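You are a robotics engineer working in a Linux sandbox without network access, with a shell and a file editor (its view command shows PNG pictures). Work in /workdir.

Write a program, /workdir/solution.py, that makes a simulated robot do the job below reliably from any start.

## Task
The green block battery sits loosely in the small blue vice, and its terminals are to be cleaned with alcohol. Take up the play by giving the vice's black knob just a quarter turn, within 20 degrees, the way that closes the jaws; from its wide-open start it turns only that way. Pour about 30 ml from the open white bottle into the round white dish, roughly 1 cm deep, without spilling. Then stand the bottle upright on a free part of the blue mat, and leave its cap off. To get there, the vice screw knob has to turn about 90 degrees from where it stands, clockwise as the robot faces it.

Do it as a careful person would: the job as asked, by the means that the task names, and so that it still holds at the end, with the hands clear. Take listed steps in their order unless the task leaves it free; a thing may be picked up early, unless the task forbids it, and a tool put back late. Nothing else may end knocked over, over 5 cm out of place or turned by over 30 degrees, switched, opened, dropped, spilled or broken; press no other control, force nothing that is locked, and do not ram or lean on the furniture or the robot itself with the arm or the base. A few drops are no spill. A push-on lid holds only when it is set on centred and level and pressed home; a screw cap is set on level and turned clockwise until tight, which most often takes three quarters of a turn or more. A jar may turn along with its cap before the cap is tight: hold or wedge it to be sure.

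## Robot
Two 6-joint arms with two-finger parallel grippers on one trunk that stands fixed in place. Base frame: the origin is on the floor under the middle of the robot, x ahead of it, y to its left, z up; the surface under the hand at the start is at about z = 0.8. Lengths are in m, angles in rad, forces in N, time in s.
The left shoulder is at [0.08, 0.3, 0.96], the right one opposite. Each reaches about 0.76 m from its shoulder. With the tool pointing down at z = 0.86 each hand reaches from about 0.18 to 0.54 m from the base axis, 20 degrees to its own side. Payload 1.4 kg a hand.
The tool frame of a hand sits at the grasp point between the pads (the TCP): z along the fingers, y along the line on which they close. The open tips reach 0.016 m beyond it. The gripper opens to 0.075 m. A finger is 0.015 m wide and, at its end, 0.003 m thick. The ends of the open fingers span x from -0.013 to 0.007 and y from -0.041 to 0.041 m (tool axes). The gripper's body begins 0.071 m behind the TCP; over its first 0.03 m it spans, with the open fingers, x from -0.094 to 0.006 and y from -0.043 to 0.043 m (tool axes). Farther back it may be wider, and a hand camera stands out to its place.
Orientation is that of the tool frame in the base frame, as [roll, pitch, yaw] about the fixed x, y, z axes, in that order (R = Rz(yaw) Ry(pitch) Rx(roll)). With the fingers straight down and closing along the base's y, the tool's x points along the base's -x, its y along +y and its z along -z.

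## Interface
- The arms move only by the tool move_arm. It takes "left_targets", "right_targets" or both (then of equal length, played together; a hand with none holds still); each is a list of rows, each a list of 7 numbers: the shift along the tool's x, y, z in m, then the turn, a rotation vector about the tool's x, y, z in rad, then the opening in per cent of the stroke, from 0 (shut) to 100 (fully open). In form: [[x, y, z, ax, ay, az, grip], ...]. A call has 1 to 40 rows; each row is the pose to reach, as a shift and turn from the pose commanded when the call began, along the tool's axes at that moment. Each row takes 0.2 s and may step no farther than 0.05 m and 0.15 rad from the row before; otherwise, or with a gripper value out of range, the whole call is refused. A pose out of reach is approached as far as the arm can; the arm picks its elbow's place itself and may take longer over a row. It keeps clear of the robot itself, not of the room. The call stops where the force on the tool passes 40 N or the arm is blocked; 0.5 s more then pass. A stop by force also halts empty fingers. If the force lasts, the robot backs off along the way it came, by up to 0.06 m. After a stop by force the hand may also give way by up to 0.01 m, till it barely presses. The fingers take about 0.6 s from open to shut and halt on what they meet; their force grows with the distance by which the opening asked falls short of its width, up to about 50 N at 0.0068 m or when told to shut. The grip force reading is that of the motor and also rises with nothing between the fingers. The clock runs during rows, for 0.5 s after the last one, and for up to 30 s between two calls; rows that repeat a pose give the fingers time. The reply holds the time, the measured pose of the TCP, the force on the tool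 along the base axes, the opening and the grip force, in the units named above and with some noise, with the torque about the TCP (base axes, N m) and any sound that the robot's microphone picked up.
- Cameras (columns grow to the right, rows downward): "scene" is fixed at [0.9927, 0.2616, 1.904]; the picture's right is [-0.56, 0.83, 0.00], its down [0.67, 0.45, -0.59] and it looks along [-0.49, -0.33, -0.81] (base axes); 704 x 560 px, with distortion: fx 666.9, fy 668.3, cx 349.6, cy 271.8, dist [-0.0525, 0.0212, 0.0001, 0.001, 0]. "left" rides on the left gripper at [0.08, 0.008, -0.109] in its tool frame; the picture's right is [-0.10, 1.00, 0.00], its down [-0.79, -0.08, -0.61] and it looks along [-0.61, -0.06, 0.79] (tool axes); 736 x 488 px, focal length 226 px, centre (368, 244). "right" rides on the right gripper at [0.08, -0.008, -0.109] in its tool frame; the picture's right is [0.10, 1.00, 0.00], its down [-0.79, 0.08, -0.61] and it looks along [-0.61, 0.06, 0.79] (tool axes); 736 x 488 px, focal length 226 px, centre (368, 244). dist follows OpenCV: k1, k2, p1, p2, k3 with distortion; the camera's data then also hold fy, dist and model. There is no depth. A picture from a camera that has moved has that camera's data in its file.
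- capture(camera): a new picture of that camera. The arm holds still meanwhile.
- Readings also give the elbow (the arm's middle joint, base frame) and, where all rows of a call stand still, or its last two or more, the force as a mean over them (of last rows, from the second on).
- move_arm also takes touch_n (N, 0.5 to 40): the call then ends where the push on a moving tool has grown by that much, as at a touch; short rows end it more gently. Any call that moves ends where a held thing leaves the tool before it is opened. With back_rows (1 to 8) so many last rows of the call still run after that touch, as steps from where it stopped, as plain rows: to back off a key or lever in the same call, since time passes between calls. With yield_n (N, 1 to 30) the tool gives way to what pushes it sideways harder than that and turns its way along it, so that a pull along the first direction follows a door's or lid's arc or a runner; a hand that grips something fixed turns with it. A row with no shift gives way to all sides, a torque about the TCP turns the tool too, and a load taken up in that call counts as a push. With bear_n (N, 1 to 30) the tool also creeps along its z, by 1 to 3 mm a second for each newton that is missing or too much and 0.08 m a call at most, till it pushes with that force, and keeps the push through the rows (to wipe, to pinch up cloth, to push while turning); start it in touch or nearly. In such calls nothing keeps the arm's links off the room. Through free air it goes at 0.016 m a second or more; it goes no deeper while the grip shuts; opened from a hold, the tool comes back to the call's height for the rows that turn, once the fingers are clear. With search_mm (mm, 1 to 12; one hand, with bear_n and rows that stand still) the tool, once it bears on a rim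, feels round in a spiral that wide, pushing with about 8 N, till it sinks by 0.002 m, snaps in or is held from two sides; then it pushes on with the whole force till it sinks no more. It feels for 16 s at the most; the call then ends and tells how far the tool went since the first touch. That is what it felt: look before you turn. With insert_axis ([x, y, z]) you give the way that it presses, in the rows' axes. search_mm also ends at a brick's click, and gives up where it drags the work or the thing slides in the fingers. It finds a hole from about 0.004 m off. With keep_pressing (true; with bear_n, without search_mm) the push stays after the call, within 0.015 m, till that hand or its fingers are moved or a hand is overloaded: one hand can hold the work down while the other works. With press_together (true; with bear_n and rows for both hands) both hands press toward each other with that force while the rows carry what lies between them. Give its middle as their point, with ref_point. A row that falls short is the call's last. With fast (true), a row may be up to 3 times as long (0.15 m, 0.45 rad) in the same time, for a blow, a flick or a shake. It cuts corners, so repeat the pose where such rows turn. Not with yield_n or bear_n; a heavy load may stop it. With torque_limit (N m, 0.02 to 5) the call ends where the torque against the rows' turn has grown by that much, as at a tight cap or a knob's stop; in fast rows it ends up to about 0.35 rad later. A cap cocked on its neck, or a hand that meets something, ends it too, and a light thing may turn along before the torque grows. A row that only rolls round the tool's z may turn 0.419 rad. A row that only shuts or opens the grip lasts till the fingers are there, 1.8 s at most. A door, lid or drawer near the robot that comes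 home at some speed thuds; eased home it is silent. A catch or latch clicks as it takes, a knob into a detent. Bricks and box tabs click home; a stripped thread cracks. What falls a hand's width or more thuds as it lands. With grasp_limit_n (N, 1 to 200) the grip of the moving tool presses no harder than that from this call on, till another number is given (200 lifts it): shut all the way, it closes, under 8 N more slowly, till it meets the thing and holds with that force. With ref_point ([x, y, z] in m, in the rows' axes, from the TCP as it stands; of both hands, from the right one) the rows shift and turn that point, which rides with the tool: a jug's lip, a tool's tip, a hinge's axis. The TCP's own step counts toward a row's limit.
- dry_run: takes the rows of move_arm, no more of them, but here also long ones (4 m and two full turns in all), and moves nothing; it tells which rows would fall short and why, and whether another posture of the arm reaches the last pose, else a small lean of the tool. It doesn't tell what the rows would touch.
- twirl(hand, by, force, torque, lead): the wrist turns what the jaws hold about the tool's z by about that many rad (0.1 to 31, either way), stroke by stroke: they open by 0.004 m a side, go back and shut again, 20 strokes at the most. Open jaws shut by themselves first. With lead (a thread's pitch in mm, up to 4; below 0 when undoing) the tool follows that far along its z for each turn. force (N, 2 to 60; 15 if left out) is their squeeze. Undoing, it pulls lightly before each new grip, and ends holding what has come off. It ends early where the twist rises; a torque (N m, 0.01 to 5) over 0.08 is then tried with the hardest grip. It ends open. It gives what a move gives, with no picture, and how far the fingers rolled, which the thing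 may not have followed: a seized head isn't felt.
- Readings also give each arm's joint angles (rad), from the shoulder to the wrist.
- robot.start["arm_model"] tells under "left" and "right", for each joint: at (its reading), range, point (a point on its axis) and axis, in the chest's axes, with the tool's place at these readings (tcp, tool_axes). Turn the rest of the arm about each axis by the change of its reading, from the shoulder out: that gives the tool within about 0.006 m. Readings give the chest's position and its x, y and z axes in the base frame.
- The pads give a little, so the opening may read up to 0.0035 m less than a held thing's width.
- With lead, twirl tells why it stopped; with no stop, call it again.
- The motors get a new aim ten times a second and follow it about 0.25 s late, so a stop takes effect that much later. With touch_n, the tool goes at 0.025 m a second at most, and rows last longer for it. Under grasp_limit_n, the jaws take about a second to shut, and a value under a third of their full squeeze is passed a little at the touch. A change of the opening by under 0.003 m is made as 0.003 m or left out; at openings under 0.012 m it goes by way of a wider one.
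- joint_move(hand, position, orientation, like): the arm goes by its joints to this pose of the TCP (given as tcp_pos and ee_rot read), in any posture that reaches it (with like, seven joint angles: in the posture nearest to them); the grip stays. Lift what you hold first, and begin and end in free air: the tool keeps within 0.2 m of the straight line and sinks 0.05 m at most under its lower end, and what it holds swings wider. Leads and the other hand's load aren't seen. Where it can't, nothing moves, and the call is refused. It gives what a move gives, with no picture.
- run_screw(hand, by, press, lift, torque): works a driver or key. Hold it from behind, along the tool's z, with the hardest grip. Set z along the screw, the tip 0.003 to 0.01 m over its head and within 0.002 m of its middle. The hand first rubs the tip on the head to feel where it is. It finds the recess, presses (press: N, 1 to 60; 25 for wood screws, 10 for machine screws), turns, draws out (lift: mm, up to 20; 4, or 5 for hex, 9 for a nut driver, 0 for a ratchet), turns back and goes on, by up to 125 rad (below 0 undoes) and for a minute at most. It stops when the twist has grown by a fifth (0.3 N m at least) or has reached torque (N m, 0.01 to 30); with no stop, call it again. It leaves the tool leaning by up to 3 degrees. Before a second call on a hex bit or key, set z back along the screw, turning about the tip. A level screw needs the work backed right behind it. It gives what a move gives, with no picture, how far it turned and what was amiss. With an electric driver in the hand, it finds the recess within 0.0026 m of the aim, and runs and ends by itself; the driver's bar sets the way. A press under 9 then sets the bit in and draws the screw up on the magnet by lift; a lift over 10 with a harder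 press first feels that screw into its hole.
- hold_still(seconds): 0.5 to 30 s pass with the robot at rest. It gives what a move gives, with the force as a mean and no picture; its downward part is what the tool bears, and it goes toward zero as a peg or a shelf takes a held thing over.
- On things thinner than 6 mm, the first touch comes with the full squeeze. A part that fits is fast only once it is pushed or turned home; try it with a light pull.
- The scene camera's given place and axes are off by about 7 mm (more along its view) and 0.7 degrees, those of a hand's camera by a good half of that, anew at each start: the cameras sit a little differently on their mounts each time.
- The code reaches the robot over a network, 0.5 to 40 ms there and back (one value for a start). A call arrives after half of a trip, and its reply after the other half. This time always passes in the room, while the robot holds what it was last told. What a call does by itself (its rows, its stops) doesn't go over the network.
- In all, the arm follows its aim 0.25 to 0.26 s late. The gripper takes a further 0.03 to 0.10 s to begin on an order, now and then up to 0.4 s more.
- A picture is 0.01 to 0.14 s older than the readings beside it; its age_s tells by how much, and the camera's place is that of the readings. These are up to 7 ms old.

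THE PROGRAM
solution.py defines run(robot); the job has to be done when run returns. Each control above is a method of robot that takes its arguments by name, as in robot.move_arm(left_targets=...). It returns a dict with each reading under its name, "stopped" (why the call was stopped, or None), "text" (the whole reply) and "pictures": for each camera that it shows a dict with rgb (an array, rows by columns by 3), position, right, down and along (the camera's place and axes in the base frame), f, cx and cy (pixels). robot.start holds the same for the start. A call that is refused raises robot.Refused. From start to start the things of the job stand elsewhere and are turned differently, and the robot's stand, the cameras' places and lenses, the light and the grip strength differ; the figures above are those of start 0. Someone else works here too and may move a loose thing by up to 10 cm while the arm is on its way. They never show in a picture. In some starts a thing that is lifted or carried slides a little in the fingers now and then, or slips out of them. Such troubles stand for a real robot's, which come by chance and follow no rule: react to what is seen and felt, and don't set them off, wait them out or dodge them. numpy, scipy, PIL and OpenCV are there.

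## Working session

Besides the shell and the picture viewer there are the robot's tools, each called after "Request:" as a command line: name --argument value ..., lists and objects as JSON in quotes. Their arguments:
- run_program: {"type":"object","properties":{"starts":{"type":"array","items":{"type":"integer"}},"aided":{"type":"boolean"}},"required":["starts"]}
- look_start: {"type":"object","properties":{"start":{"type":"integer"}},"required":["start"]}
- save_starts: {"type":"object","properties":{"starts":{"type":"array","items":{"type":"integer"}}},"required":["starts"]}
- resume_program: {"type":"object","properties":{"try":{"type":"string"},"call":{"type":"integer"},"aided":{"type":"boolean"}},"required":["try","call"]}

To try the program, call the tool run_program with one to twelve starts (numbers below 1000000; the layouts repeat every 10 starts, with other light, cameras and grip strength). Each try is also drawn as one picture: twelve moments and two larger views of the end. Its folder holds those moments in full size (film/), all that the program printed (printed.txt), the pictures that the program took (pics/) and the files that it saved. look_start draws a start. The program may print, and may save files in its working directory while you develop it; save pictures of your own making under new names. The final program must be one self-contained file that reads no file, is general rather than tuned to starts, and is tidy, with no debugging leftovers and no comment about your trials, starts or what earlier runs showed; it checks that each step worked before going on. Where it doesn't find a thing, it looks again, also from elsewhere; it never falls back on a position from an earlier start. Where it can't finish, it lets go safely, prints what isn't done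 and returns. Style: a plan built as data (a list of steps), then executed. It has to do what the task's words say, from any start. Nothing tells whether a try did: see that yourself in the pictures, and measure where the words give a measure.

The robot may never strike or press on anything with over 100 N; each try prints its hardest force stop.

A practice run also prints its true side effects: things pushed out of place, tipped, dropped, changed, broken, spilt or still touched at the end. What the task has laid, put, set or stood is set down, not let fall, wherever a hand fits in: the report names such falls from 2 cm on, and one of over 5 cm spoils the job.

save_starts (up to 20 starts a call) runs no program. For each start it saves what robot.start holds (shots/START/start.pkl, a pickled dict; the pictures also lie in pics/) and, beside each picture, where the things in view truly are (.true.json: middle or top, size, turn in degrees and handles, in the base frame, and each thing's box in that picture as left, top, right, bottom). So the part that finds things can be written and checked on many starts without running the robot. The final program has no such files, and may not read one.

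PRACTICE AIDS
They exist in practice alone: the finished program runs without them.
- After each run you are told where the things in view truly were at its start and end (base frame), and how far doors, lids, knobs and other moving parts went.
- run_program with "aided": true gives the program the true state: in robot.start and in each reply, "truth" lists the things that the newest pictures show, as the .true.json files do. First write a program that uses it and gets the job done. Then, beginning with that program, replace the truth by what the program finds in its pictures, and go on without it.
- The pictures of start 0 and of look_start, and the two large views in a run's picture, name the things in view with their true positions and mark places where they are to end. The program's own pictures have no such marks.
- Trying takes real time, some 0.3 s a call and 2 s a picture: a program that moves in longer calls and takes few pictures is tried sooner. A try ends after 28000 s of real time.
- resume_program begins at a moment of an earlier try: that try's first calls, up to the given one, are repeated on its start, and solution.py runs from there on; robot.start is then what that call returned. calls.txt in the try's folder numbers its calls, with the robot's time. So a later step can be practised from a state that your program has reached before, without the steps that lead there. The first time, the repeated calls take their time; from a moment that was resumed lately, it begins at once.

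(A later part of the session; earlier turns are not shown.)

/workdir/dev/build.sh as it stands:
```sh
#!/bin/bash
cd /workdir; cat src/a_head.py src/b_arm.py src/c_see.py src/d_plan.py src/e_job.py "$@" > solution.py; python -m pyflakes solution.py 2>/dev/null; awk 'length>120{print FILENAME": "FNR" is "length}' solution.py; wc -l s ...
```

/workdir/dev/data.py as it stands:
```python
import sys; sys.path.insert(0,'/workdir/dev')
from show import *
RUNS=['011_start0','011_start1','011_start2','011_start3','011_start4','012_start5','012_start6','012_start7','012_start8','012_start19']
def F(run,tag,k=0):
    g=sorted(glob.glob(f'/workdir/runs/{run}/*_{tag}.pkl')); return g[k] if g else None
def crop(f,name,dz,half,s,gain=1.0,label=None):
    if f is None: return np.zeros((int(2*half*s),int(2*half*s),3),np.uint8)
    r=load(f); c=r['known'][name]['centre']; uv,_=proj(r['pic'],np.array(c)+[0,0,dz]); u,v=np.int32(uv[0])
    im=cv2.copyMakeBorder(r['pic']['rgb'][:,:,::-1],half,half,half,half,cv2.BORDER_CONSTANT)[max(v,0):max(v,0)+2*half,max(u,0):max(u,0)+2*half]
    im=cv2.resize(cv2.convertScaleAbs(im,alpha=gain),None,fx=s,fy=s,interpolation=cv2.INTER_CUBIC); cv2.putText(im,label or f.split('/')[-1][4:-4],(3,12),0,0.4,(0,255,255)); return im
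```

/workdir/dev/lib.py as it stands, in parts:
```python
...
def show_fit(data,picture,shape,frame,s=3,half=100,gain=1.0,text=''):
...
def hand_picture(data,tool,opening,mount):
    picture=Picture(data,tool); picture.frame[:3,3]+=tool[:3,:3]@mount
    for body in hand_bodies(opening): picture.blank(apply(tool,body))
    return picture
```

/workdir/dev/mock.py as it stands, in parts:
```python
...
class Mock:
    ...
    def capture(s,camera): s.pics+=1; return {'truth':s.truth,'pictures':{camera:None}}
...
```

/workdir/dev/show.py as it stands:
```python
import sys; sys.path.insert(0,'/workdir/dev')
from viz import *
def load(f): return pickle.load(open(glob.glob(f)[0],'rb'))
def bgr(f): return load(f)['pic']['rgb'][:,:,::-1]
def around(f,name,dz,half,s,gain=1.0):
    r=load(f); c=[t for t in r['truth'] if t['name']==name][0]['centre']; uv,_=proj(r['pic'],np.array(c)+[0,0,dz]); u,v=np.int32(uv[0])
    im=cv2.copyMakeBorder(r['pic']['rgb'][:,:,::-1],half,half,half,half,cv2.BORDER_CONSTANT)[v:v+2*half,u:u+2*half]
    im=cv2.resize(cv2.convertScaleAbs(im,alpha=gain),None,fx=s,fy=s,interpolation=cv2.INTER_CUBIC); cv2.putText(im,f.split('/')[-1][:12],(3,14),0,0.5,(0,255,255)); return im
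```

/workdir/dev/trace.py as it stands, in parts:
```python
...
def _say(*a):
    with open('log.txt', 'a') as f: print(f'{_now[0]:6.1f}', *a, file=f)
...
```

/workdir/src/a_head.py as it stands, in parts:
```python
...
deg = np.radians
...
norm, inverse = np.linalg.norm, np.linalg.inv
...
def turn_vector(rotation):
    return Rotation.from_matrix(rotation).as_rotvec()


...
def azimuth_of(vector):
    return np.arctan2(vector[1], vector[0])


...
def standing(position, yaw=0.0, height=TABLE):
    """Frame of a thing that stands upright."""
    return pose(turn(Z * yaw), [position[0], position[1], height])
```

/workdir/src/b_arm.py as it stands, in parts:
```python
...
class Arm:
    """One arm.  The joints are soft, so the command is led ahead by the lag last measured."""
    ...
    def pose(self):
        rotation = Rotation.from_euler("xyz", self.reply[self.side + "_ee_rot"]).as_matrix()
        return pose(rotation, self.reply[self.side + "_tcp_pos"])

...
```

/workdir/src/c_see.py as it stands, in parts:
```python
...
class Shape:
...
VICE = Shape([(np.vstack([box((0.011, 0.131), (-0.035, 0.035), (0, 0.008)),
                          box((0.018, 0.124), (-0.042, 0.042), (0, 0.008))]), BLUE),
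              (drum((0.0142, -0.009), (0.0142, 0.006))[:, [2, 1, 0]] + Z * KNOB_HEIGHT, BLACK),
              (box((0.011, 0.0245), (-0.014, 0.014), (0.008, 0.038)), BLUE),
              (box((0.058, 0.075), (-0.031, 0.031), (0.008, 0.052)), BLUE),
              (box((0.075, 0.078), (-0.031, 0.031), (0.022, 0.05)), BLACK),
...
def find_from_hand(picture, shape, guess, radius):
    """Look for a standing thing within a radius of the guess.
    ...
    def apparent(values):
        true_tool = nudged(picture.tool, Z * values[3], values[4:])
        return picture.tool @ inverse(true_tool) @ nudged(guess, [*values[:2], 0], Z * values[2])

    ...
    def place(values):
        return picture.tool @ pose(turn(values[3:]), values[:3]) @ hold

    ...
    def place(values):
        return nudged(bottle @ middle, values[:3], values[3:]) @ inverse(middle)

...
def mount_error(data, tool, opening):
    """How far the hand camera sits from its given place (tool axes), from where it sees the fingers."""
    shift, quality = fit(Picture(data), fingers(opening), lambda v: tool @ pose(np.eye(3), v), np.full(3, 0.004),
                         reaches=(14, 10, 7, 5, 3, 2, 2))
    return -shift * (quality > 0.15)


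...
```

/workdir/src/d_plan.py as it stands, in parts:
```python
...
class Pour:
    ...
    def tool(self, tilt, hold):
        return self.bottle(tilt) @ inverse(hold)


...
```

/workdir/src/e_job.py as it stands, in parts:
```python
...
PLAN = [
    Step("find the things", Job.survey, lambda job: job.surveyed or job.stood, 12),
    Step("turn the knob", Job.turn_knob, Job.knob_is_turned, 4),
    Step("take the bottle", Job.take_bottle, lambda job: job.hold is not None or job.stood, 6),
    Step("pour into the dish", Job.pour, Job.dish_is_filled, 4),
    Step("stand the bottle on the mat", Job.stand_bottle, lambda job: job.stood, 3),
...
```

```bash
cd /workdir; cat runs/013_start21/printed.txt; cat runs/013_start21/log.txt | head -60; sed -n 1,80p dev/aided2.py
```

```text
The knob is turned by 89 degrees.
Could not take the bottle: the right arm was stopped: stopped in row 4 (right hand): the held thing left the tool; the commanded pose is now the measured one.
The bottle has slid in the fingers by 3 mm at its mouth.
The dish holds about 32 ml.
The bottle has slid in the fingers by 4 mm at its mouth.
The bottle stands on the mat.
The job is done.
  15.1 find_in_scene vice [0.4311 0.2402] yaw 0 q 0.54 5.11s
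  15.1 find_in_scene bottle [ 0.4309 -0.0601] yaw 0 q 0.50 1.75s
  15.1 find_in_scene dish [0.376  0.0991] yaw 0 q 0.58 1.88s
  30.4 find_from_hand vice r=0.025 [0.4423 0.2474 0.7972] yaw 1 q 0.76 0.25s
  30.4 choose_stroke [-22.  22.] 0.03s
  32.8 find_from_hand vice r=0.025 [0.441  0.2492 0.803 ] yaw 1 q 0.64 0.22s
  43.9 choose_stroke [-23.  23.] 0.03s
  48.0 find_from_hand vice r=0.025 [0.4412 0.2493 0.8027] yaw 0 q 0.66 0.25s
  64.5 choose_grasp 33 0.13s
  70.8 find_from_hand bottle r=0.025 [ 0.4387 -0.0534  0.7984] yaw 0 q 0.75 0.23s
  70.8 choose_grasp 33 0.14s
  74.0 find_from_hand bottle r=0.025 [ 0.4401 -0.0517  0.7979] yaw 0 q 0.74 0.24s
  76.0 find_from_hand bottle r=0.025 [ 0.4399 -0.0489  0.799 ] yaw 0 q 0.76 0.23s
  77.4 find_from_hand bottle r=0.025 [ 0.4387 -0.0495  0.7997] yaw 0 q 0.75 0.23s
  78.6 find_from_hand bottle r=0.025 [ 0.4385 -0.0485  0.8002] yaw 0 q 0.74 0.24s
  82.3 find_held q 0.50 mouth [-1.9 -1.7  0.9] rot [ 1.3 -1.1  0. ] w 0.0481 0.05s
  84.8 find_held q 0.51 mouth [ 0.5 -0.6  0.1] rot [0.1 0.  0. ] w 0.0481 0.05s
  97.4 find_in_scene vice [0.4309 0.2404] yaw 0 q 0.54 5.82s
  97.4 find_in_scene bottle [ 0.4564 -0.0539] yaw 0 q 0.51 1.79s
  97.4 find_in_scene dish [0.376  0.0991] yaw 0 q 0.59 1.66s
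  97.4 choose_grasp 32 0.15s
 113.9 find_from_hand bottle r=0.025 [ 0.4647 -0.0492  0.7984] yaw 0 q 0.74 0.24s
 113.9 choose_grasp 32 0.14s
 117.1 find_from_hand bottle r=0.025 [ 0.4655 -0.0463  0.798 ] yaw -0 q 0.71 0.24s
 119.1 find_from_hand bottle r=0.025 [ 0.465  -0.0428  0.7991] yaw -0 q 0.76 0.24s
 120.5 find_from_hand bottle r=0.025 [ 0.4637 -0.0432  0.8001] yaw -0 q 0.75 0.24s
 121.7 find_from_hand bottle r=0.025 [ 0.4636 -0.0422  0.8002] yaw -0 q 0.73 0.23s
 125.6 find_held q 0.53 mouth [-2.  -1.8  0.8] rot [ 1.4 -1.1  0. ] w 0.0481 0.05s
 127.4 find_held q 0.51 mouth [-0.8 -0.5  0.2] rot [ 0.2 -0.3  0. ] w 0.0481 0.05s
 128.8 find_held q 0.53 mouth [ 0.3 -0.9  0.1] rot [0.6 0.2 0.1] w 0.0481 0.05s
 128.8 choose_pour head 82 toward 122 eye [-0.0426  0.1631  0.1564] 2.08s
 133.5 find_held q 0.53 mouth [-0.1 -0.5  0.5] rot [0.5 0.  0. ] w 0.0481 0.04s
 135.6 find_held q 0.51 mouth [-0.6 -1.3  0.4] rot [ 0.4 -0.1  0.1] w 0.0481 0.04s
 142.6 find_from_hand dish r=0.025 [0.3809 0.1123 0.8022] yaw 0 q 0.89 0.16s
 142.6 find_from_hand dish r=0.025 [0.3818 0.1209 0.7966] yaw 0 q 0.65 0.15s
 142.6 read_dish ml -0.0 tint -3 tilt 0.4 0.01s
 145.1 find_held q 0.52 mouth [-0.1 -0.9  0.5] rot [0.5 0.4 0.1] w 0.0481 0.04s
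 145.1 read_dish ml -0.0 tint -7 tilt 24.8 0.01s
 147.4 find_held q 0.57 mouth [-3.  -0.3 -0.8] rot [-0.3 -2.2  0.2] w 0.0477 0.04s
 148.2 find_mouth [-6.   9.5 -5.9] q 0.67 0.04s
 149.5 read_dish ml 0.0 tint -19 tilt 61.7 0.01s
 149.5 find_held q 0.54 mouth [-3.  -0.4 -1.5] rot [-0.2 -2.2  0.2] w 0.0477 0.04s
 150.3 read_dish ml 0.0 tint -19 tilt 63.3 0.01s
 150.3 find_held q 0.52 mouth [-2.2  0.7 -1.9] rot [-0.1 -1.9  0.2] w 0.0477 0.05s
 151.2 read_dish ml 0.0 tint -18 tilt 65.4 0.01s
 151.2 find_held q 0.52 mouth [-2.7 -0.1 -1. ] rot [-0.2 -2.   0.2] w 0.0477 0.04s
 152.0 read_dish ml 0.0 tint -18 tilt 67.2 0.01s
 152.0 find_held q 0.53 mouth [-2.9 -0.3 -1.1] rot [-0.2 -2.2  0.2] w 0.0477 0.04s
 153.2 read_dish ml 0.0 tint -19 tilt 68.4 0.01s
 153.2 find_held q 0.52 mouth [-2.8 -0.3 -0.6] rot [-0.3 -2.2  0.2] w 0.0477 0.04s
 154.1 read_dish ml 0.0 tint -19 tilt 69.6 0.01s
 154.1 find_held q 0.47 mouth [-3.  -0.1 -1.2] rot [-0.2 -2.2  0.2] w 0.0477 0.04s
 154.9 read_dish ml 0.0 tint -20 tilt 70.8 0.01s
 154.9 find_held q 0.50 mouth [-2.8 -0.  -1.1] rot [-0.2 -2.   0.2] w 0.0477 0.04s
 155.8 read_dish ml 0.0 tint -20 tilt 72.5 0.01s
 155.8 find_held q 0.50 mouth [-2.8 -0.  -0.8] rot [-0.2 -2.   0.2] w 0.0477 0.04s
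 156.6 read_dish ml 0.0 tint -20 tilt 73.2 0.01s
 156.6 find_held q 0.52 mouth [-2.8 -0.2 -0.7] rot [-0.3 -2.1  0.2] w 0.0477 0.04s
 157.4 read_dish ml 0.0 tint -20 tilt 74.1 0.01s
 157.4 find_held q 0.49 mouth [-3.  -0.1 -1.1] rot [-0.3 -2.1  0.2] w 0.0477 0.04s

import pickle
np.set_printoptions(precision=4,suppress=True,linewidth=200)
def run(robot):
    L,R=Arm(robot,'left'),Arm(robot,'right'); known={}; n=[0]
    log=open('log.txt','w')
    def say(*a): print(*a,file=log,flush=True)
    def snap(cam,tag):
        r=robot.capture(camera=cam)
        for t in r['truth']: known[t['name']]=t
        pickle.dump({'pic':r['pictures'][cam],'truth':r['truth'],'known':dict(known),'left':L.pose,'right':R.pose,'lw':L.width,'rw':R.width,'t':max(L.reply['time_s'],R.reply['time_s'])},open(f'{n[0]:03d}_{tag}_{cam}.pkl','wb')); n[0]+=1
    for t in robot.start['truth']: known[t['name']]=t
    pickle.dump(robot.start,open('start.pickle','wb'))
    C=lambda k:np.array(known[k]['centre'])
    park={'left':pose(pointing(deg(25),deg(55)),[0.3,0.42,1.06]),'right':pose(pointing(deg(-25),deg(55)),[0.3,-0.42,1.06])}
    for a in (L,R): a.travel(park[a.side],near=0.02)
    snap('scene','park')
    def vice(): return standing(C('vice screw knob'),deg(known['small vice']['yaw']+90))
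    L.travel(knob_pose(vice(),0,0.09)); snap('left','vice90')
    L.opening=0.046
    for stroke in range(2):
        L.move(knob_pose(vice(),deg(-22.5),0.035)); snap('left','vice35')
        L.move(knob_pose(vice(),deg(-22.5)),step=0.01,near=0.0015); snap('left','vice0')
        V=vice(); p0=L.pose
        L.grip(0,grasp_limit_n=20); snap('left','gripped'); p1=L.pose
        say('grip',L.width,known['vice screw knob']['now'],C('vice screw knob'),gap(p1,p0))
        L.ease(between(L.goal,knob_pose(V,deg(22.5)),0.01,0.07)); snap('left','turned')
        say('  turn',np.degrees(gap(L.pose,p1)[1]),gap(L.goal,L.pose)[0],known['vice screw knob']['now'],C('vice screw knob'),L.reply['left_ft_force'],L.reply['left_ft_torque'],L.width)
        L.grip(0.046)
        L.move(knob_pose(V,deg(22.5),0.035),near=0.006)
    L.travel(park['left'],near=0.02); snap('scene','mid')
    def posts():
        D=C('solvent dish'); V=C('small vice')
        return [(*D[:2],0.036,0.83),(V[0]-0.04,V[1],0.04,0.845),(V[0]+0.02,V[1],0.055,0.852),(*C('lid')[:2],0.016,0.816)]
    B=standing(C('alcohol bottle')); h=choose_grasp(R,B,posts())
    R.travel(pose(pointing(h,deg(52)),B[:3,3]-0.075*level(h)+Z*0.2)); snap('right','bottlefar')
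    B=standing(C('alcohol bottle')); h=choose_grasp(R,B,posts())
    R.move(grasp_pose(B,h,0.07,0.06),near=0.005); snap('right','bottlehigh')
    B=standing(C('alcohol bottle'))
    R.move(grasp_pose(B,h,0.065,0.006)); snap('right','bottlenear')
    R.move(grasp_pose(B,h),step=0.012); snap('right','around')
    R.grip(0,grasp_limit_n=30); snap('right','held'); say('held',R.width,known['alcohol bottle'])
    hold=np.linalg.inv(R.pose)@standing(C('alcohol bottle'),h)
    R.move(nudged(R.goal,Z*CARRY_HEIGHT),step=0.012,near=0.005); snap('right','lifted'); say('lifted',R.lead,known['alcohol bottle'])
    snap('scene','lifted')
    D=standing(C('solvent dish')); pour,view=choose_pour(R,L,D,hold,posts())
    R.move(pour.tool(0,hold),near=0.005,step=0.015); snap('right','wait')
    L.opening=0; L.travel(view); snap('left','empty')
    def rep(tag):
        P=R.pose@hold; b=known['alcohol bottle']
        say(tag,'pred',apply(P,[0,0,0.0665]),round(np.degrees(np.arccos(P[2,2])),1),'true',b['centre'],b['tilt'],'lag',gap(R.goal,R.pose)[0],'dish',C('solvent dish'),R.width)
    R.follow([pour.tool(deg(a),hold) for a in range(5,51,5)],rows=4); R.settle(); snap('left','t50'); snap('right','t50'); rep(50)
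    R.follow([pour.tool(deg(a),hold) for a in range(55,71,5)],rows=2); R.settle(); snap('left','t70'); snap('right','t70'); rep(70)
    for a in np.arange(71.5,93,1.5):
        R.correct(0.5); R.ease([pour.tool(deg(a-0.75),hold),pour.tool(deg(a),hold)]); snap('left',f't{a}'); rep(a)
    for k in range(3):
        R.ease([R.goal]*3); snap('left','hold')
    snap('right','hold')
    R.ease([pour.tool(deg(a),hold) for a in (86,80,74,68)]); snap('left','back'); R.ease([R.goal]*5); snap('left','back2'); rep('back')
    R.follow([pour.tool(deg(a),hold) for a in range(60,-1,-5)],rows=4); R.settle(0.005); snap('left','after'); snap('right','after'); rep('after')
    L.travel(park['left'],near=0.02); snap('scene','free')
    M=C('blue bench mat'); S=standing([M[0]-0.18+0.042,M[1]+0.32-0.07],height=MAT_TOP)
    h=R.chain.bearing(S[:3,3])-deg(10); G=standing(S[:3,3],h,MAT_TOP)@np.linalg.inv(hold)
    R.move(nudged(G,Z*CARRY_HEIGHT-0.06*level(h)),near=0.005,step=0.015); snap('right','premat')
    R.move(nudged(G,Z*0.03),near=0.003,step=0.012); snap('right','overmat'); rep('over')
    for dz in np.arange(0.025,-0.031,-0.004):
        R.ease([nudged(G,Z*dz)]); snap('right','lower'); say('  down',round(dz,3),R.pose[:3,3]-G[:3,3],R.reply['right_ft_force'],known['alcohol bottle']['centre'],known['alcohol bottle']['tilt'])
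        if dz<R.pose[2,3]-G[2,3]-0.016: break
    rep('down')
    R.grip(STROKE); snap('right','open'); rep('open')
    R.goal=nudged(G,Z*0.005); R.lead=(gap(R.command,R.goal)[0]*np.array([1,1,0.5]),R.lead[1])
    R.move(nudged(G,-0.07*level(h)+Z*0.03),near=0.01,step=0.012); snap('right','left')
    R.travel(park['right'],near=0.02); snap('scene','end')
    D=C('solvent dish'); h=L.chain.bearing(D)
    for dist,el in ((0.12,40),(0.12,55)):
        for pitch in (35,45,55,65):
            axes=pointing(h,deg(pitch)); eye=D-dist*(np.cos(deg(el))*level(h)-np.sin(deg(el))*Z)
            T=pose(axes,eye-axes@CAMERA_AT); b=L.chain.balls(T,0)
            if L.chain.slack([T])>0.1 and min(room(b,posts()+[(*S[:2,3],0.03,0.94)]),headroom(b))>0.02:
                L.travel(T); snap('left',f'close{el}'); break
```

```bash
cd /workdir; cat > dev/knobtrace.py <<'EOF'

# development: knob only, with truth after each call
_send3 = Arm.send
def _send4(self, goals, **o):
    _send3(self, goals, **o)
    if self.side == 'left' and self.pose[2, 3] < 0.875:
        r = self.robot.capture(camera='left')
        k = [t for t in r.get('truth', []) if t['name'] == 'vice screw knob']
        roll = np.degrees(np.arctan2(self.pose[2, 1], self.pose[1, 1]))
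        _say('knob', k and (k[0]['now'], k[0]['centre']), 'tcp', self.pose[:3, 3], 'goal', self.goal[:3, 3], f'roll {roll:.1f} w {self.width} F', self.reply['left_ft_force'], self.reply['left_ft_torque'], len(goals))
Arm.send = _send4
PLAN[:] = PLAN[:2]
EOF
dev/build.sh dev/trace.py dev/knobtrace.py
```

```text
solution.py: 1286 is 123
solution.py: 1287 is 151
solution.py: 1288 is 216
solution.py: 1290 is 160
solution.py: 1293 is 166
solution.py: 1308 is 216
1310 solution.py
```

Request:
run_program --starts '[20]' --aided true

```text
start 20: the program ran to its end; ended at 112 s after 110 calls; force stops 1, the hardest at 40 N; side effects: none; picture: runs/014_start20/film.png
truly, at the start (base frame, m): vice screw knob middle [0.439, 0.15, 0.828], turned to -0.0 degrees (shut 0.0, open 2340.0); alcohol bottle middle [0.401, -0.18, 0.866], turned 140.0 degrees; solvent dish middle [0.534, -0.135, 0.815], turned 117.0 degrees; blue bench mat middle [0.775, -0.33, 0.801], turned -90.0 degrees; lid middle [0.55, -0.25, 0.808], turned -90.0 degrees; vice jaw middle [0.505, 0.15, 0.833], slid to 0.0 (shut 0.0, open 0.026); small vice middle [0.51, 0.15, 0.826], turned -90.0 degrees; block battery middle [0.528, 0.152, 0.834], turned 107.0 degrees; curved tweezers middle [0.623, -0.266, 0.803], turned -90.0 degrees; tweezers leaf middle [0.623, -0.266, 0.807], turned to 5.0 degrees (shut 5.0, open 0.0); thin heat-shrink sleeve middle [0.638, -0.352, 0.803], turned -70.0 degrees; wide heat-shrink sleeve middle [0.634, -0.422, 0.805], turned -80.0 degrees; wide heat-shrink sleeve middle [0.618, -0.46, 0.805], turned -25.0 degrees; processor chip middle [0.7, -0.342, 0.811], turned -90.0 degrees; solid-core audio wire middle [0.681, -0.472, 0.803], turned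 -90.0 degrees; bus buffer chip middle [0.729, -0.28, 0.811], turned -90.0 degrees
truly, at the end (base frame, m): vice screw knob middle [0.441, 0.148, 0.828], turned to 112.7 degrees (shut 0.0, open 2340.0); alcohol bottle middle [0.401, -0.18, 0.866], turned 140.0 degrees; solvent dish middle [0.534, -0.135, 0.815], turned 117.0 degrees; blue bench mat middle [0.775, -0.33, 0.801], turned -90.0 degrees; wide heat-shrink sleeve middle [0.618, -0.46, 0.805], turned -25.0 degrees
truly, parts that move: vice screw knob turns from 0 (shut) to 2340 (open) degrees: -0 at the start, -0 to 112.7 on the way, 112.7 at the end; vice jaw slides from 0 (shut) to 26 (open) mm: 0 at the start, 0 to 1.3 on the way, 1.3 at the end; tweezers leaf turns from 5 (shut) to 0 (open) degrees: 5 at the start, 5 to 5 on the way, 5 at the end; phase trimmer wheel turns from -130 (shut) to 130 (open) degrees: -0 at the start, -0 to -0 on the way, -0 at the end
Could not turn the knob: the left arm was stopped: stopped in row 1 (left hand): the force on the tool passed its limit at 40 N (the readings are from after the stop); the commanded pose is now the measured one.
The knob is turned by 89 degrees.
The job is done.
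```

```bash
cd /workdir; cut -c1-230 runs/014_start20/log.txt
```

```text
  15.2 find_in_scene vice [0.4334 0.1528] yaw -0 q 0.54 5.22s
  15.2 find_in_scene bottle [ 0.3945 -0.1799] yaw 0 q 0.56 1.93s
  15.2 find_in_scene dish [ 0.5283 -0.1345] yaw 0 q 0.60 1.98s
  31.1 find_from_hand vice r=0.025 [0.4462 0.1494 0.7966] yaw 5 q 0.67 0.26s
  31.1 choose_stroke [-22.  22.] 0.03s
  33.9 knob (-0.0, [0.439, 0.15, 0.828]) tcp [0.4386 0.1644 0.8634] goal [0.4368 0.1635 0.8606] roll -22.7 w 0.046 F [1.3, 1.2, 2.3] [0.0, 0.08, -0.06] 2
  34.7 knob (-0.0, [0.439, 0.15, 0.828]) tcp [0.4364 0.1636 0.8604] goal [0.4368 0.1635 0.8606] roll -22.6 w 0.046 F [1.4, 0.3, 1.8] [0.03, 0.07, -0.02] 1
  34.7 find_from_hand vice r=0.025 [0.4459 0.1463 0.7977] yaw 5 q 0.52 0.24s
  34.7 find_from_hand vice r=0.15 [0.4459 0.1463 0.7977] yaw 5 q 0.52 3.47s
  39.2 knob (-0.0, [0.439, 0.15, 0.828]) tcp [0.4373 0.156  0.8521] goal [0.4369 0.1567 0.8525] roll -22.7 w 0.046 F [0.3, -0.2, 2.4] [-0.02, 0.09, -0.04] 1
  40.4 knob (-0.0, [0.44, 0.15, 0.828]) tcp [0.4378 0.1479 0.832 ] goal [0.4378 0.1471 0.8294] roll -22.6 w 0.046 F [-4.6, 2.4, 5.4] [0.13, 0.02, 0.04] 3
  41.1 knob (0.0, [0.44, 0.15, 0.828]) tcp [0.4378 0.1479 0.8318] goal [0.4378 0.1471 0.8294] roll -22.6 w 0.046 F [-3.5, 2.1, 7.1] [0.15, 0.04, 0.02] 1
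  41.9 knob (0.0, [0.44, 0.15, 0.828]) tcp [0.4381 0.1477 0.8318] goal [0.4378 0.1471 0.8294] roll -22.7 w 0.046 F [-2.7, 1.9, 9.3] [0.19, 0.1, 0.02] 1
  42.7 knob (-0.0, [0.44, 0.15, 0.828]) tcp [0.438  0.1476 0.8316] goal [0.4378 0.1471 0.8294] roll -22.6 w 0.046 F [-7.0, 4.0, 8.6] [0.19, -0.05, 0.13] 1
  43.5 knob (-0.0, [0.44, 0.15, 0.828]) tcp [0.438  0.1476 0.8316] goal [0.4378 0.1471 0.8294] roll -22.6 w 0.046 F [-7.2, 3.7, 10.6] [0.27, 0.0, 0.21] 1
  44.2 knob (0.0, [0.44, 0.15, 0.828]) tcp [0.438  0.1475 0.8314] goal [0.4378 0.1471 0.8294] roll -22.4 w 0.046 F [-6.0, 3.9, 12.6] [0.29, 0.06, 0.21] 1
  46.2 knob (0.0, [0.44, 0.15, 0.828]) tcp [0.438  0.1481 0.8319] goal [0.438  0.148  0.8319] roll -22.5 w 0.046 F [-1.1, 1.0, 0.4] [0.0, 0.01, -0.01] 3
  47.8 knob (0.0, [0.44, 0.15, 0.828]) tcp [0.4161 0.1605 0.8705] goal [0.413  0.1626 0.8727] roll -22.5 w 0.046 F [3.8, -1.7, -1.3] [-0.02, -0.06, 0.08] 5
  54.1 find_in_scene vice [0.4338 0.1525] yaw -0 q 0.54 4.60s
  54.1 find_in_scene bottle [ 0.3946 -0.18  ] yaw 0 q 0.55 1.52s
  54.1 find_in_scene dish [ 0.5283 -0.1345] yaw 0 q 0.61 1.51s
  68.6 find_from_hand vice r=0.025 [0.446  0.1488 0.7966] yaw 6 q 0.67 0.23s
  68.6 choose_stroke [-22.  22.] 0.03s
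  71.2 knob (0.0, [0.44, 0.15, 0.828]) tcp [0.439  0.1656 0.8651] goal [0.4365 0.1629 0.8606] roll -22.8 w 0.046 F [3.2, 0.8, 0.1] [0.02, 0.04, -0.06] 1
  71.9 knob (0.0, [0.44, 0.15, 0.828]) tcp [0.4353 0.1615 0.8603] goal [0.4365 0.1629 0.8606] roll -22.8 w 0.046 F [-0.5, 1.4, 1.6] [-0.05, 0.0, -0.01] 1
  71.9 find_from_hand vice r=0.025 [0.4457 0.146  0.798 ] yaw 5 q 0.54 0.21s
  71.9 find_from_hand vice r=0.15 [0.4457 0.146  0.798 ] yaw 5 q 0.54 2.91s
  75.9 knob (0.0, [0.44, 0.15, 0.828]) tcp [0.4352 0.1569 0.8522] goal [0.4368 0.1564 0.8528] roll -22.5 w 0.046 F [-2.1, 1.4, 1.9] [0.01, 0.04, 0.0] 1
  77.0 knob (0.0, [0.44, 0.15, 0.828]) tcp [0.4375 0.1463 0.8306] goal [0.4376 0.1468 0.8297] roll -22.5 w 0.046 F [-3.5, 2.7, 2.5] [0.0, 0.03, -0.09] 3
  79.0 knob (0.9, [0.44, 0.15, 0.828]) tcp [0.4376 0.1459 0.8295] goal [0.4376 0.1468 0.8297] roll -22.6 w 0.0296 F [-1.0, 0.4, 2.0] [0.03, 0.04, 0.01] 3
  82.5 knob (55.8, [0.44, 0.15, 0.828]) tcp [0.4355 0.146  0.8271] goal [0.4379 0.1438 0.8297] roll 22.3 w 0.0291 F [-3.7, 4.8, -0.6] [-0.12, -0.07, 0.05] 12
  83.8 knob (55.8, [0.44, 0.15, 0.828]) tcp [0.4357 0.1454 0.8273] goal [0.4379 0.1438 0.8297] roll 22.4 w 0.046 F [-2.7, 1.7, 1.1] [-0.02, 0.03, 0.02] 3
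  84.8 knob (55.8, [0.44, 0.15, 0.828]) tcp [0.4376 0.1303 0.8549] goal [0.439  0.1305 0.862 ] roll 22.7 w 0.046 F [-2.7, 3.9, -2.0] [-0.1, 0.01, -0.09] 2
  85.6 knob (55.8, [0.44, 0.15, 0.828]) tcp [0.4383 0.1302 0.8586] goal [0.439  0.1305 0.862 ] roll 22.8 w 0.046 F [-0.4, 1.1, -3.4] [-0.09, 0.01, 0.02] 1
  85.6 choose_stroke [-23.  23.] 0.02s
  89.2 knob (55.8, [0.44, 0.15, 0.828]) tcp [0.4399 0.162  0.8708] goal [0.4364 0.1603 0.862 ] roll -23.2 w 0.046 F [0.4, 1.9, 3.5] [0.03, 0.11, -0.11] 2
  90.2 knob (55.8, [0.44, 0.15, 0.828]) tcp [0.4359 0.1609 0.8606] goal [0.4364 0.1603 0.862 ] roll -22.6 w 0.046 F [-4.7, 1.2, 0.8] [0.02, -0.1, 0.05] 1
  90.2 find_from_hand vice r=0.025 [0.4465 0.1476 0.7977] yaw 5 q 0.56 0.21s
  91.2 knob (55.8, [0.44, 0.15, 0.828]) tcp [0.4373 0.1578 0.8523] goal [0.4376 0.158  0.8525] roll -22.6 w 0.046 F [-3.1, 0.9, 2.5] [0.03, 0.09, 0.02] 1
  92.4 knob (55.8, [0.44, 0.15, 0.828]) tcp [0.439  0.1486 0.8324] goal [0.4384 0.1484 0.8294] roll -22.7 w 0.046 F [0.1, 2.1, 5.3] [0.17, 0.04, 0.01] 3
  93.2 knob (55.8, [0.44, 0.15, 0.828]) tcp [0.439  0.1487 0.8323] goal [0.4384 0.1484 0.8294] roll -22.8 w 0.046 F [-1.7, 2.7, 6.7] [0.24, 0.11, 0.06] 1
  93.9 knob (55.8, [0.44, 0.15, 0.828]) tcp [0.439  0.1485 0.832 ] goal [0.4384 0.1484 0.8294] roll -22.7 w 0.046 F [-3.8, 2.8, 8.2] [0.24, 0.04, 0.1] 1
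  94.7 knob (55.8, [0.44, 0.15, 0.828]) tcp [0.439  0.1484 0.832 ] goal [0.4384 0.1484 0.8294] roll -22.7 w 0.046 F [-3.3, 3.2, 9.9] [0.26, 0.08, 0.04] 1
  95.5 knob (55.8, [0.44, 0.15, 0.828]) tcp [0.4391 0.1486 0.8318] goal [0.4384 0.1484 0.8294] roll -22.7 w 0.046 F [-4.6, 3.5, 11.6] [0.28, 0.08, 0.12] 1
  96.2 knob (55.8, [0.44, 0.15, 0.828]) tcp [0.4392 0.1485 0.8316] goal [0.4384 0.1484 0.8294] roll -22.8 w 0.046 F [-9.3, 4.6, 12.0] [0.32, -0.04, 0.09] 1
  98.4 knob (54.0, [0.441, 0.15, 0.828]) tcp [0.4403 0.1456 0.8301] goal [0.4384 0.1484 0.8294] roll -23.4 w 0.0317 F [-5.6, 2.7, 10.5] [0.31, -0.03, 0.07] 3
 101.4 knob (112.7, [0.441, 0.147, 0.831]) tcp [0.4391 0.1426 0.8311] goal [0.4387 0.1454 0.8294] roll 20.8 w 0.0308 F [-4.5, 5.7, 7.2] [-0.88, 0.05, 0.01] 12
 102.7 knob (112.7, [0.441, 0.148, 0.828]) tcp [0.4378 0.1439 0.826 ] goal [0.4387 0.1454 0.8294] roll 22.0 w 0.0458 F [-3.2, 2.9, 5.4] [-0.16, 0.09, 0.06] 3
 103.7 knob (112.7, [0.441, 0.148, 0.828]) tcp [0.4342 0.1322 0.8447] goal [0.4398 0.132  0.8617] roll 23.0 w 0.0458 F [-2.8, 1.6, -1.0] [-0.05, 0.01, -0.06] 2
 104.5 knob (112.7, [0.441, 0.148, 0.828]) tcp [0.438  0.1315 0.855 ] goal [0.4398 0.132  0.8617] roll 23.1 w 0.0458 F [3.0, -1.4, -3.0] [-0.08, -0.03, -0.05] 1
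 105.2 knob (112.7, [0.441, 0.148, 0.828]) tcp [0.4419 0.1308 0.8648] goal [0.4398 0.132  0.8617] roll 22.6 w 0.0458 F [5.2, -4.1, -0.6] [-0.02, 0.14, -0.07] 1
```

```bash
cd /workdir; ls runs/014_start20/pics | grep png | tr '\n' ' '; grep -n capture runs/014_start20/calls.txt | tr '\n' ';'; cat dev/lib.py
```

```text
000_left.png 000_right.png 000_scene.png 013_scene.png 021_left.png 024_left.png 026_left.png 027_left.png 030_left.png 032_left.png 034_left.png 036_left.png 038_left.png 040_left.png 043_left.png 046_left.png 048_left.png 054_scene.png 062_left.png 065_left.png 067_left.png 068_left.png 071_left.png 073_left.png 075_left.png 078_left.png 080_left.png 082_left.png 084_left.png 089_left.png 091_left.png 092_left.png 094_left.png 096_left.png 098_left.png 101_left.png 103_left.png 105_left.png 107_left.png 109_left.png 112_left.png 114_left.png 116_left.png 118_left.png 120_left.png 11:11 15.2 s capture;17:17 31.1 s capture;20:20 33.9 s capture;22:22 34.7 s capture;23:23 34.7 s capture;25:25 39.2 s capture;27:27 40.4 s capture;29:29 41.2 s capture;31:31 41.9 s capture;33:33 42.7 s capture;35:35 43.5 s capture;37:37 44.2 s capture;40:40 46.2 s capture;42:42 47.8 s capture;47:47 54.1 s capture;53:53 68.6 s capture;56:56 71.2 s capture;58:58 72.0 s capture;59:59 72.0 s capture;61:61 75.9 s capture;63:63 77.1 s capture;65:65 79.0 s capture;67:67 82.5 s capture;69:69 83.9 s capture;71:71 84.8 s capture;73:73 85.6 s capture;77:77 89.3 s capture;79:79 90.2 s capture;80:80 90.3 s capture;82:82 91.3 s capture;84:84 92.4 s capture;86:86 93.2 s capture;88:88 94.0 s capture;90:90 94.7 s capture;92:92 95.5 s capture;94:94 96.3 s capture;96:96 98.4 s capture;98:98 101.4 s capture;100:100 102.8 s capture;102:102 103.7 s capture;104:104 104.5 s capture;106:106 105.3 s capture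;import sys; sys.path.insert(0,'/workdir/dev')
from data import *
import time,json
np.set_printoptions(precision=4,suppress=True,linewidth=200)
import os
for _f in ('a_head','b_arm','c_see','d_plan','e_job'): exec(open(f'/workdir/src/{_f}.py').read())
def show_fit(data,picture,shape,frame,s=3,half=100,gain=1.0,text=''):
    pts,pix,nor,st=traced(picture,shape,frame)
    im=cv2.resize(cv2.convertScaleAbs(data['rgb'][:,:,::-1],alpha=gain),None,fx=s,fy=s,interpolation=cv2.INTER_CUBIC)
    m=cv2.resize(np.uint8(np.isnan(picture.planes[:,:,0])),None,fx=s,fy=s,interpolation=cv2.INTER_NEAREST)>0
    im[m]=im[m]*0.7+np.array([0,0,40])
    for p,k in zip(pix,st):
        cv2.circle(im,tuple(np.int32(((p+.5)*s-.5)*8)),8,(0,0,255) if np.linalg.norm(k)>0.1 else (0,255,255),-1,cv2.LINE_AA,3)
    u,v=np.int32((pix.min(0)+pix.max(0))/2*s); h=int(half*s); u=int(np.clip(u,0,im.shape[1])); v=int(np.clip(v,0,im.shape[0]))
    im=cv2.copyMakeBorder(im,h,h,h,h,cv2.BORDER_CONSTANT)[v:v+2*h,u:u+2*h].copy(); cv2.putText(im,text,(3,14),0,0.45,(0,255,255)); return im
_m={}
def mount(run,side):
    if (run,side) not in _m:
        st=pickle.load(open(f'/workdir/runs/{run}/start.pickle','rb'))
        T=pose(Rotation.from_euler('xyz',st[side+'_ee_rot']).as_matrix(),st[side+'_tcp_pos'])
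        _m[run,side]=mount_error(st['pictures'][side],T,st[side+'_grip_width'])
    return _m[run,side]
def hp(run,tag,k=0):
    r=load(F(run,tag,k)); side=tag.split('_')[-1]
    return r,hand_picture(r['pic'],r[side],r[side[0]+'w'],mount(run,side))

def hand_picture(data,tool,opening,mount):
    picture=Picture(data,tool); picture.frame[:3,3]+=tool[:3,:3]@mount
    for body in hand_bodies(opening): picture.blank(apply(tool,body))
    return picture
```

```bash
cd /workdir; python - <<'EOF'
import cv2,numpy as np
ims=[]
for n in ('068','073','075','078','080','096','109','112','114'):
    im=cv2.imread(f'runs/014_start20/pics/{n}_left.png')
    c=im[150:350,268:468]
    c=cv2.resize((255*(c/255.)**0.6).astype(np.uint8),None,fx=2.4,fy=2.4,interpolation=cv2.INTER_CUBIC)
    cv2.putText(c,n,(4,16),0,0.6,(0,255,255)); ims.append(c)
cv2.imwrite('/tmp/k.png',np.vstack([np.hstack(ims[i:i+3]) for i in (0,3,6)]))
EOF
```

```text
(no output)
```

View /tmp/k.png

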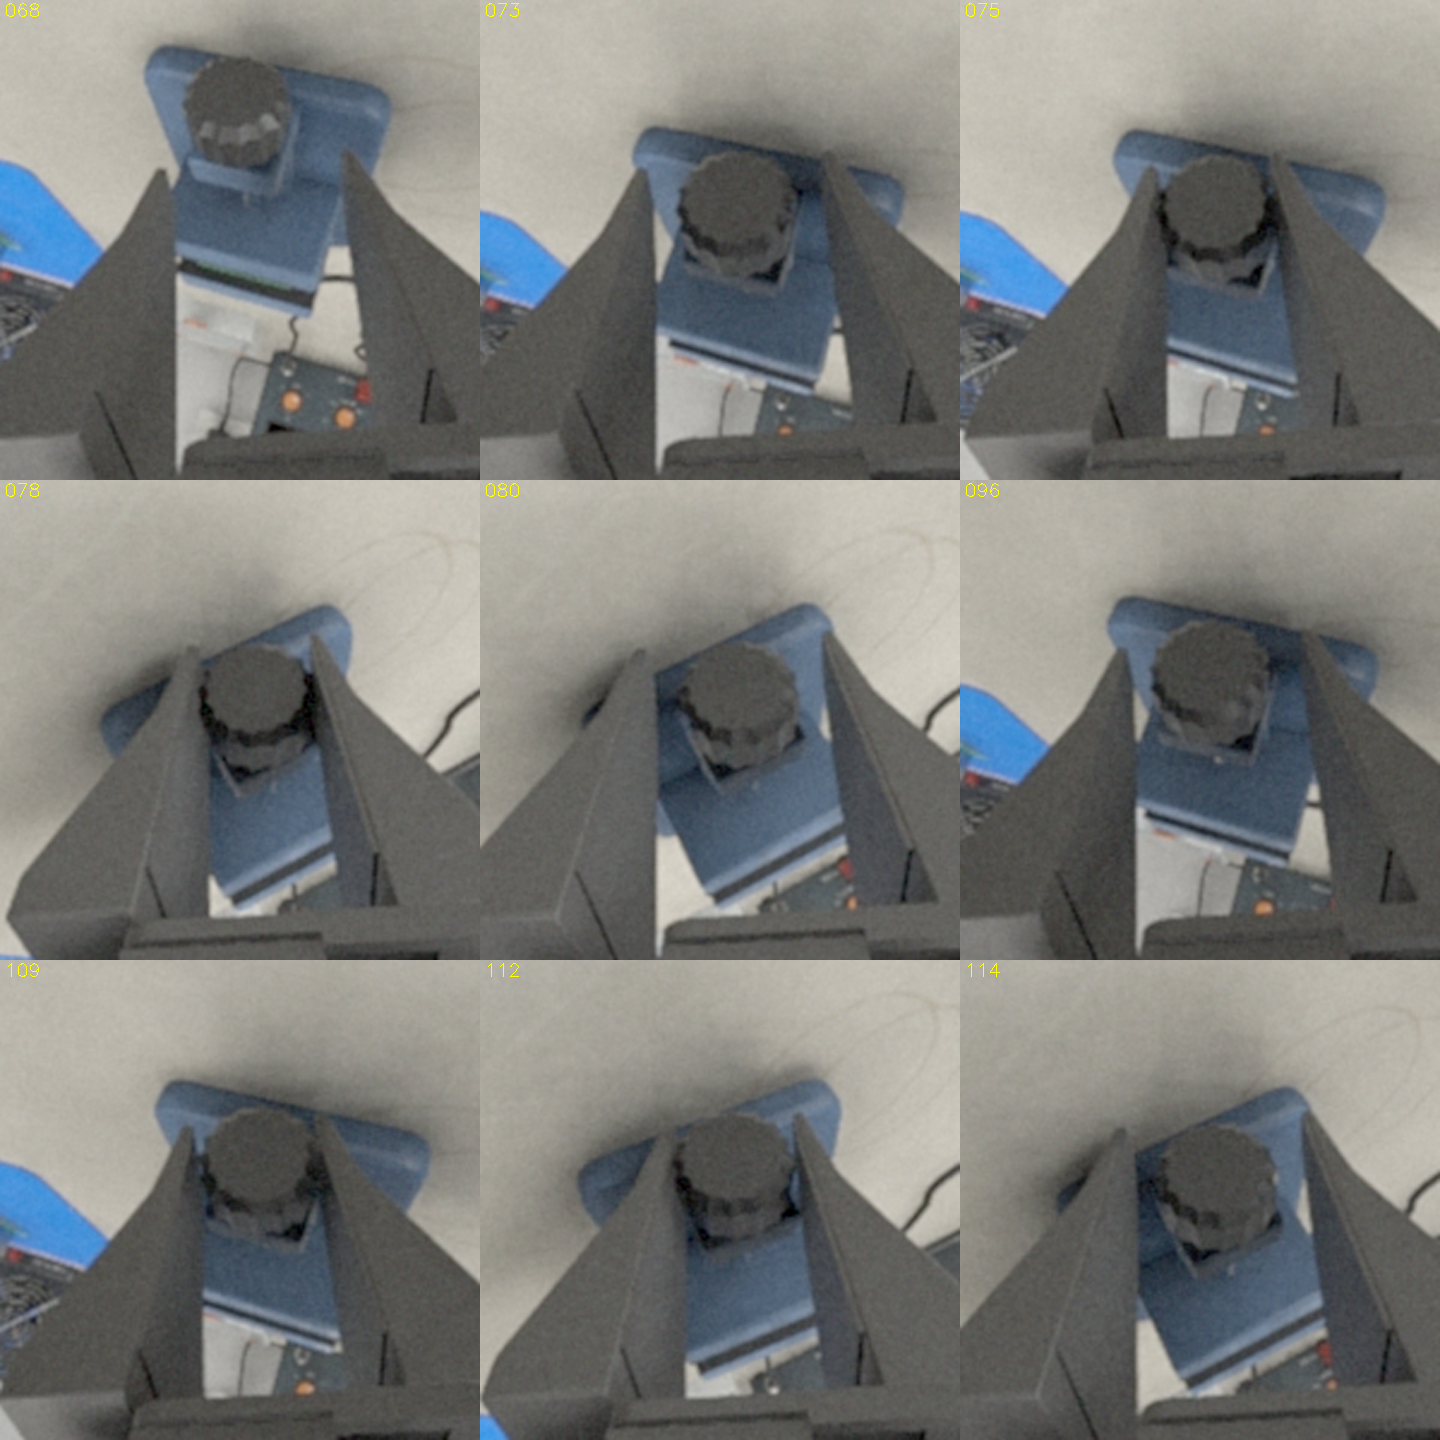

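```bash
cd /workdir; cat runs/014_start20/pics/068_left.json | head -c 900; echo; cat dev/data.py; ls runs/014_start20 runs/011_start0 | head -40; ls runs/014_start20/pics/*068*
```

```text
{"position": [0.3116, 0.179, 0.911], "right": [-0.0083, 0.9397, -0.342], "down": [0.3765, 0.3199, 0.8695], "along": [0.9264, -0.1215, -0.3565], "f": 225.6, "cx": 368.0, "cy": 244.0, "age_s": 0.024}
import sys; sys.path.insert(0,'/workdir/dev')
from show import *
RUNS=['011_start0','011_start1','011_start2','011_start3','011_start4','012_start5','012_start6','012_start7','012_start8','012_start19']
def F(run,tag,k=0):
    g=sorted(glob.glob(f'/workdir/runs/{run}/*_{tag}.pkl')); return g[k] if g else None
def crop(f,name,dz,half,s,gain=1.0,label=None):
    if f is None: return np.zeros((int(2*half*s),int(2*half*s),3),np.uint8)
    r=load(f); c=r['known'][name]['centre']; uv,_=proj(r['pic'],np.array(c)+[0,0,dz]); u,v=np.int32(uv[0])
    im=cv2.copyMakeBorder(r['pic']['rgb'][:,:,::-1],half,half,half,half,cv2.BORDER_CONSTANT)[max(v,0):max(v,0)+2*half,max(u,0):max(u,0)+2*half]
    im=cv2.resize(cv2.convertScaleAbs(im,alpha=gain),None,fx=s,fy=s,interpolation=cv2.INTER_CUBIC); cv2.putText(im,label or f.split('/')[-1][4:-4],(3,12),0,0.4,(0,255,255)); return im
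runs/011_start0:
000_park_scene.pkl
001_vice90_left.pkl
002_vice35_left.pkl
003_vice0_left.pkl
004_gripped_left.pkl
005_turned_left.pkl
006_vice35_left.pkl
007_vice0_left.pkl
008_gripped_left.pkl
009_turned_left.pkl
010_mid_scene.pkl
011_bottlefar_right.pkl
012_bottlehigh_right.pkl
013_bottlenear_right.pkl
014_around_right.pkl
015_held_right.pkl
016_lifted_right.pkl
017_lifted_scene.pkl
018_wait_right.pkl
019_empty_left.pkl
020_t50_left.pkl
021_t50_right.pkl
022_t70_left.pkl
023_t70_right.pkl
024_t71.5_left.pkl
025_t73.0_left.pkl
026_t74.5_left.pkl
027_t76.0_left.pkl
028_t77.5_left.pkl
029_t79.0_left.pkl
030_t80.5_left.pkl
031_t82.0_left.pkl
032_t83.5_left.pkl
033_t85.0_left.pkl
034_t86.5_left.pkl
035_t88.0_left.pkl
036_t89.5_left.pkl
037_t91.0_left.pkl
038_t92.5_left.pkl
runs/014_start20/pics/068_left.json
runs/014_start20/pics/068_left.png
```

```bash
cd /workdir; cat >> dev/lib.py <<'EOF'

_cit={}
def cam_in_tool(side):
    if side not in _cit:
        st=pickle.load(open('/workdir/runs/011_start0/start.pickle','rb')); d=st['pictures'][side]
        T=pose(Rotation.from_euler('xyz',st[side+'_ee_rot']).as_matrix(),st[side+'_tcp_pos'])
        _cit[side]=inverse(T)@pose(Rotation.from_matrix(np.column_stack([d['right'],d['down'],d['along']])).as_matrix(),d['position'])
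    return _cit[side]
def saved(run,n,side):
    d=json.load(open(f'/workdir/runs/{run}/pics/{n:03d}_{side}.json')); d['rgb']=cv2.imread(f'/workdir/runs/{run}/pics/{n:03d}_{side}.png')[:,:,::-1].copy()
    if side=='scene': return d,None
    C=pose(Rotation.from_matrix(np.column_stack([d['right'],d['down'],d['along']])).as_matrix(),d['position'])
    return d,C@inverse(cam_in_tool(side))
def saved_hand(run,n,side,opening):
    d0,T0=saved(run,0,side); m=mount_error(d0,T0,0.075)
    d,T=saved(run,n,side); return d,hand_picture(d,T,opening,m),m
EOF
cat > dev/t_v20.py <<'EOF'
from lib import *
print(cam_in_tool('left'))
ims=[]
for n in (62,68,71,73,92,96):
    d,p,m=saved_hand('014_start20',n,'left',0.046)
    s=find_from_hand(p,VICE,standing([0.446,0.148],deg(3)),0.025)
    print(n,p.tool[:3,3],s.place[:3,3],np.degrees(azimuth_of(s.place[:3,0])).round(1),round(s.quality,2),'app',s.apparent[:3,3],np.degrees(turn_vector(s.apparent[:3,:3])).round(1),m)
    ims.append(show_fit(d,p,VICE,s.apparent,s=3,half=85,gain=1.3,text=str(n)))
cv2.imwrite('/tmp/k.png',np.vstack([np.hstack(ims[i:i+3]) for i in (0,3)]))
EOF
cd dev; python t_v20.py
```

```text
[[-0.0968 -0.787  -0.6093  0.0806]
 [ 0.9953 -0.077  -0.0588  0.0069]
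 [-0.0006 -0.6121  0.7908 -0.1089]
 [ 0.      0.      0.      1.    ]]
62 [0.4385 0.1462 0.921 ] [0.4469 0.1496 0.7972] 5.8 0.68 app [0.4468 0.1444 0.7971] [-2.4  0.2  5.8] [ 0.0001 -0.0037  0.0042]
68 [0.4362 0.1625 0.86  ] [0.4465 0.1471 0.7983] 5.0 0.54 app [0.4449 0.1435 0.799 ] [-3.3  1.6  5. ] [ 0.0001 -0.0037  0.0042]
71 [0.4362 0.158  0.8518] [0.4459 0.1473 0.7992] 4.9 0.52 app [0.4443 0.1442 0.7996] [-3.3  1.9  4.9] [ 0.0001 -0.0037  0.0042]
73 [0.4385 0.1472 0.8302] [0.4454 0.1463 0.7989] 5.0 0.38 app [0.444  0.1446 0.7987] [-2.9  2.8  5. ] [ 0.0001 -0.0037  0.0042]
92 [0.4367 0.1617 0.8598] [0.4473 0.1486 0.7981] 4.9 0.56 app [0.4455 0.145  0.7987] [-3.3  1.8  4.9] [ 0.0001 -0.0037  0.0042]
96 [0.4398 0.1496 0.8321] [0.4447 0.1459 0.7999] 5.4 0.39 app [0.443  0.1446 0.7998] [-2.1  3.2  5.4] [ 0.0001 -0.0037  0.0042]
```

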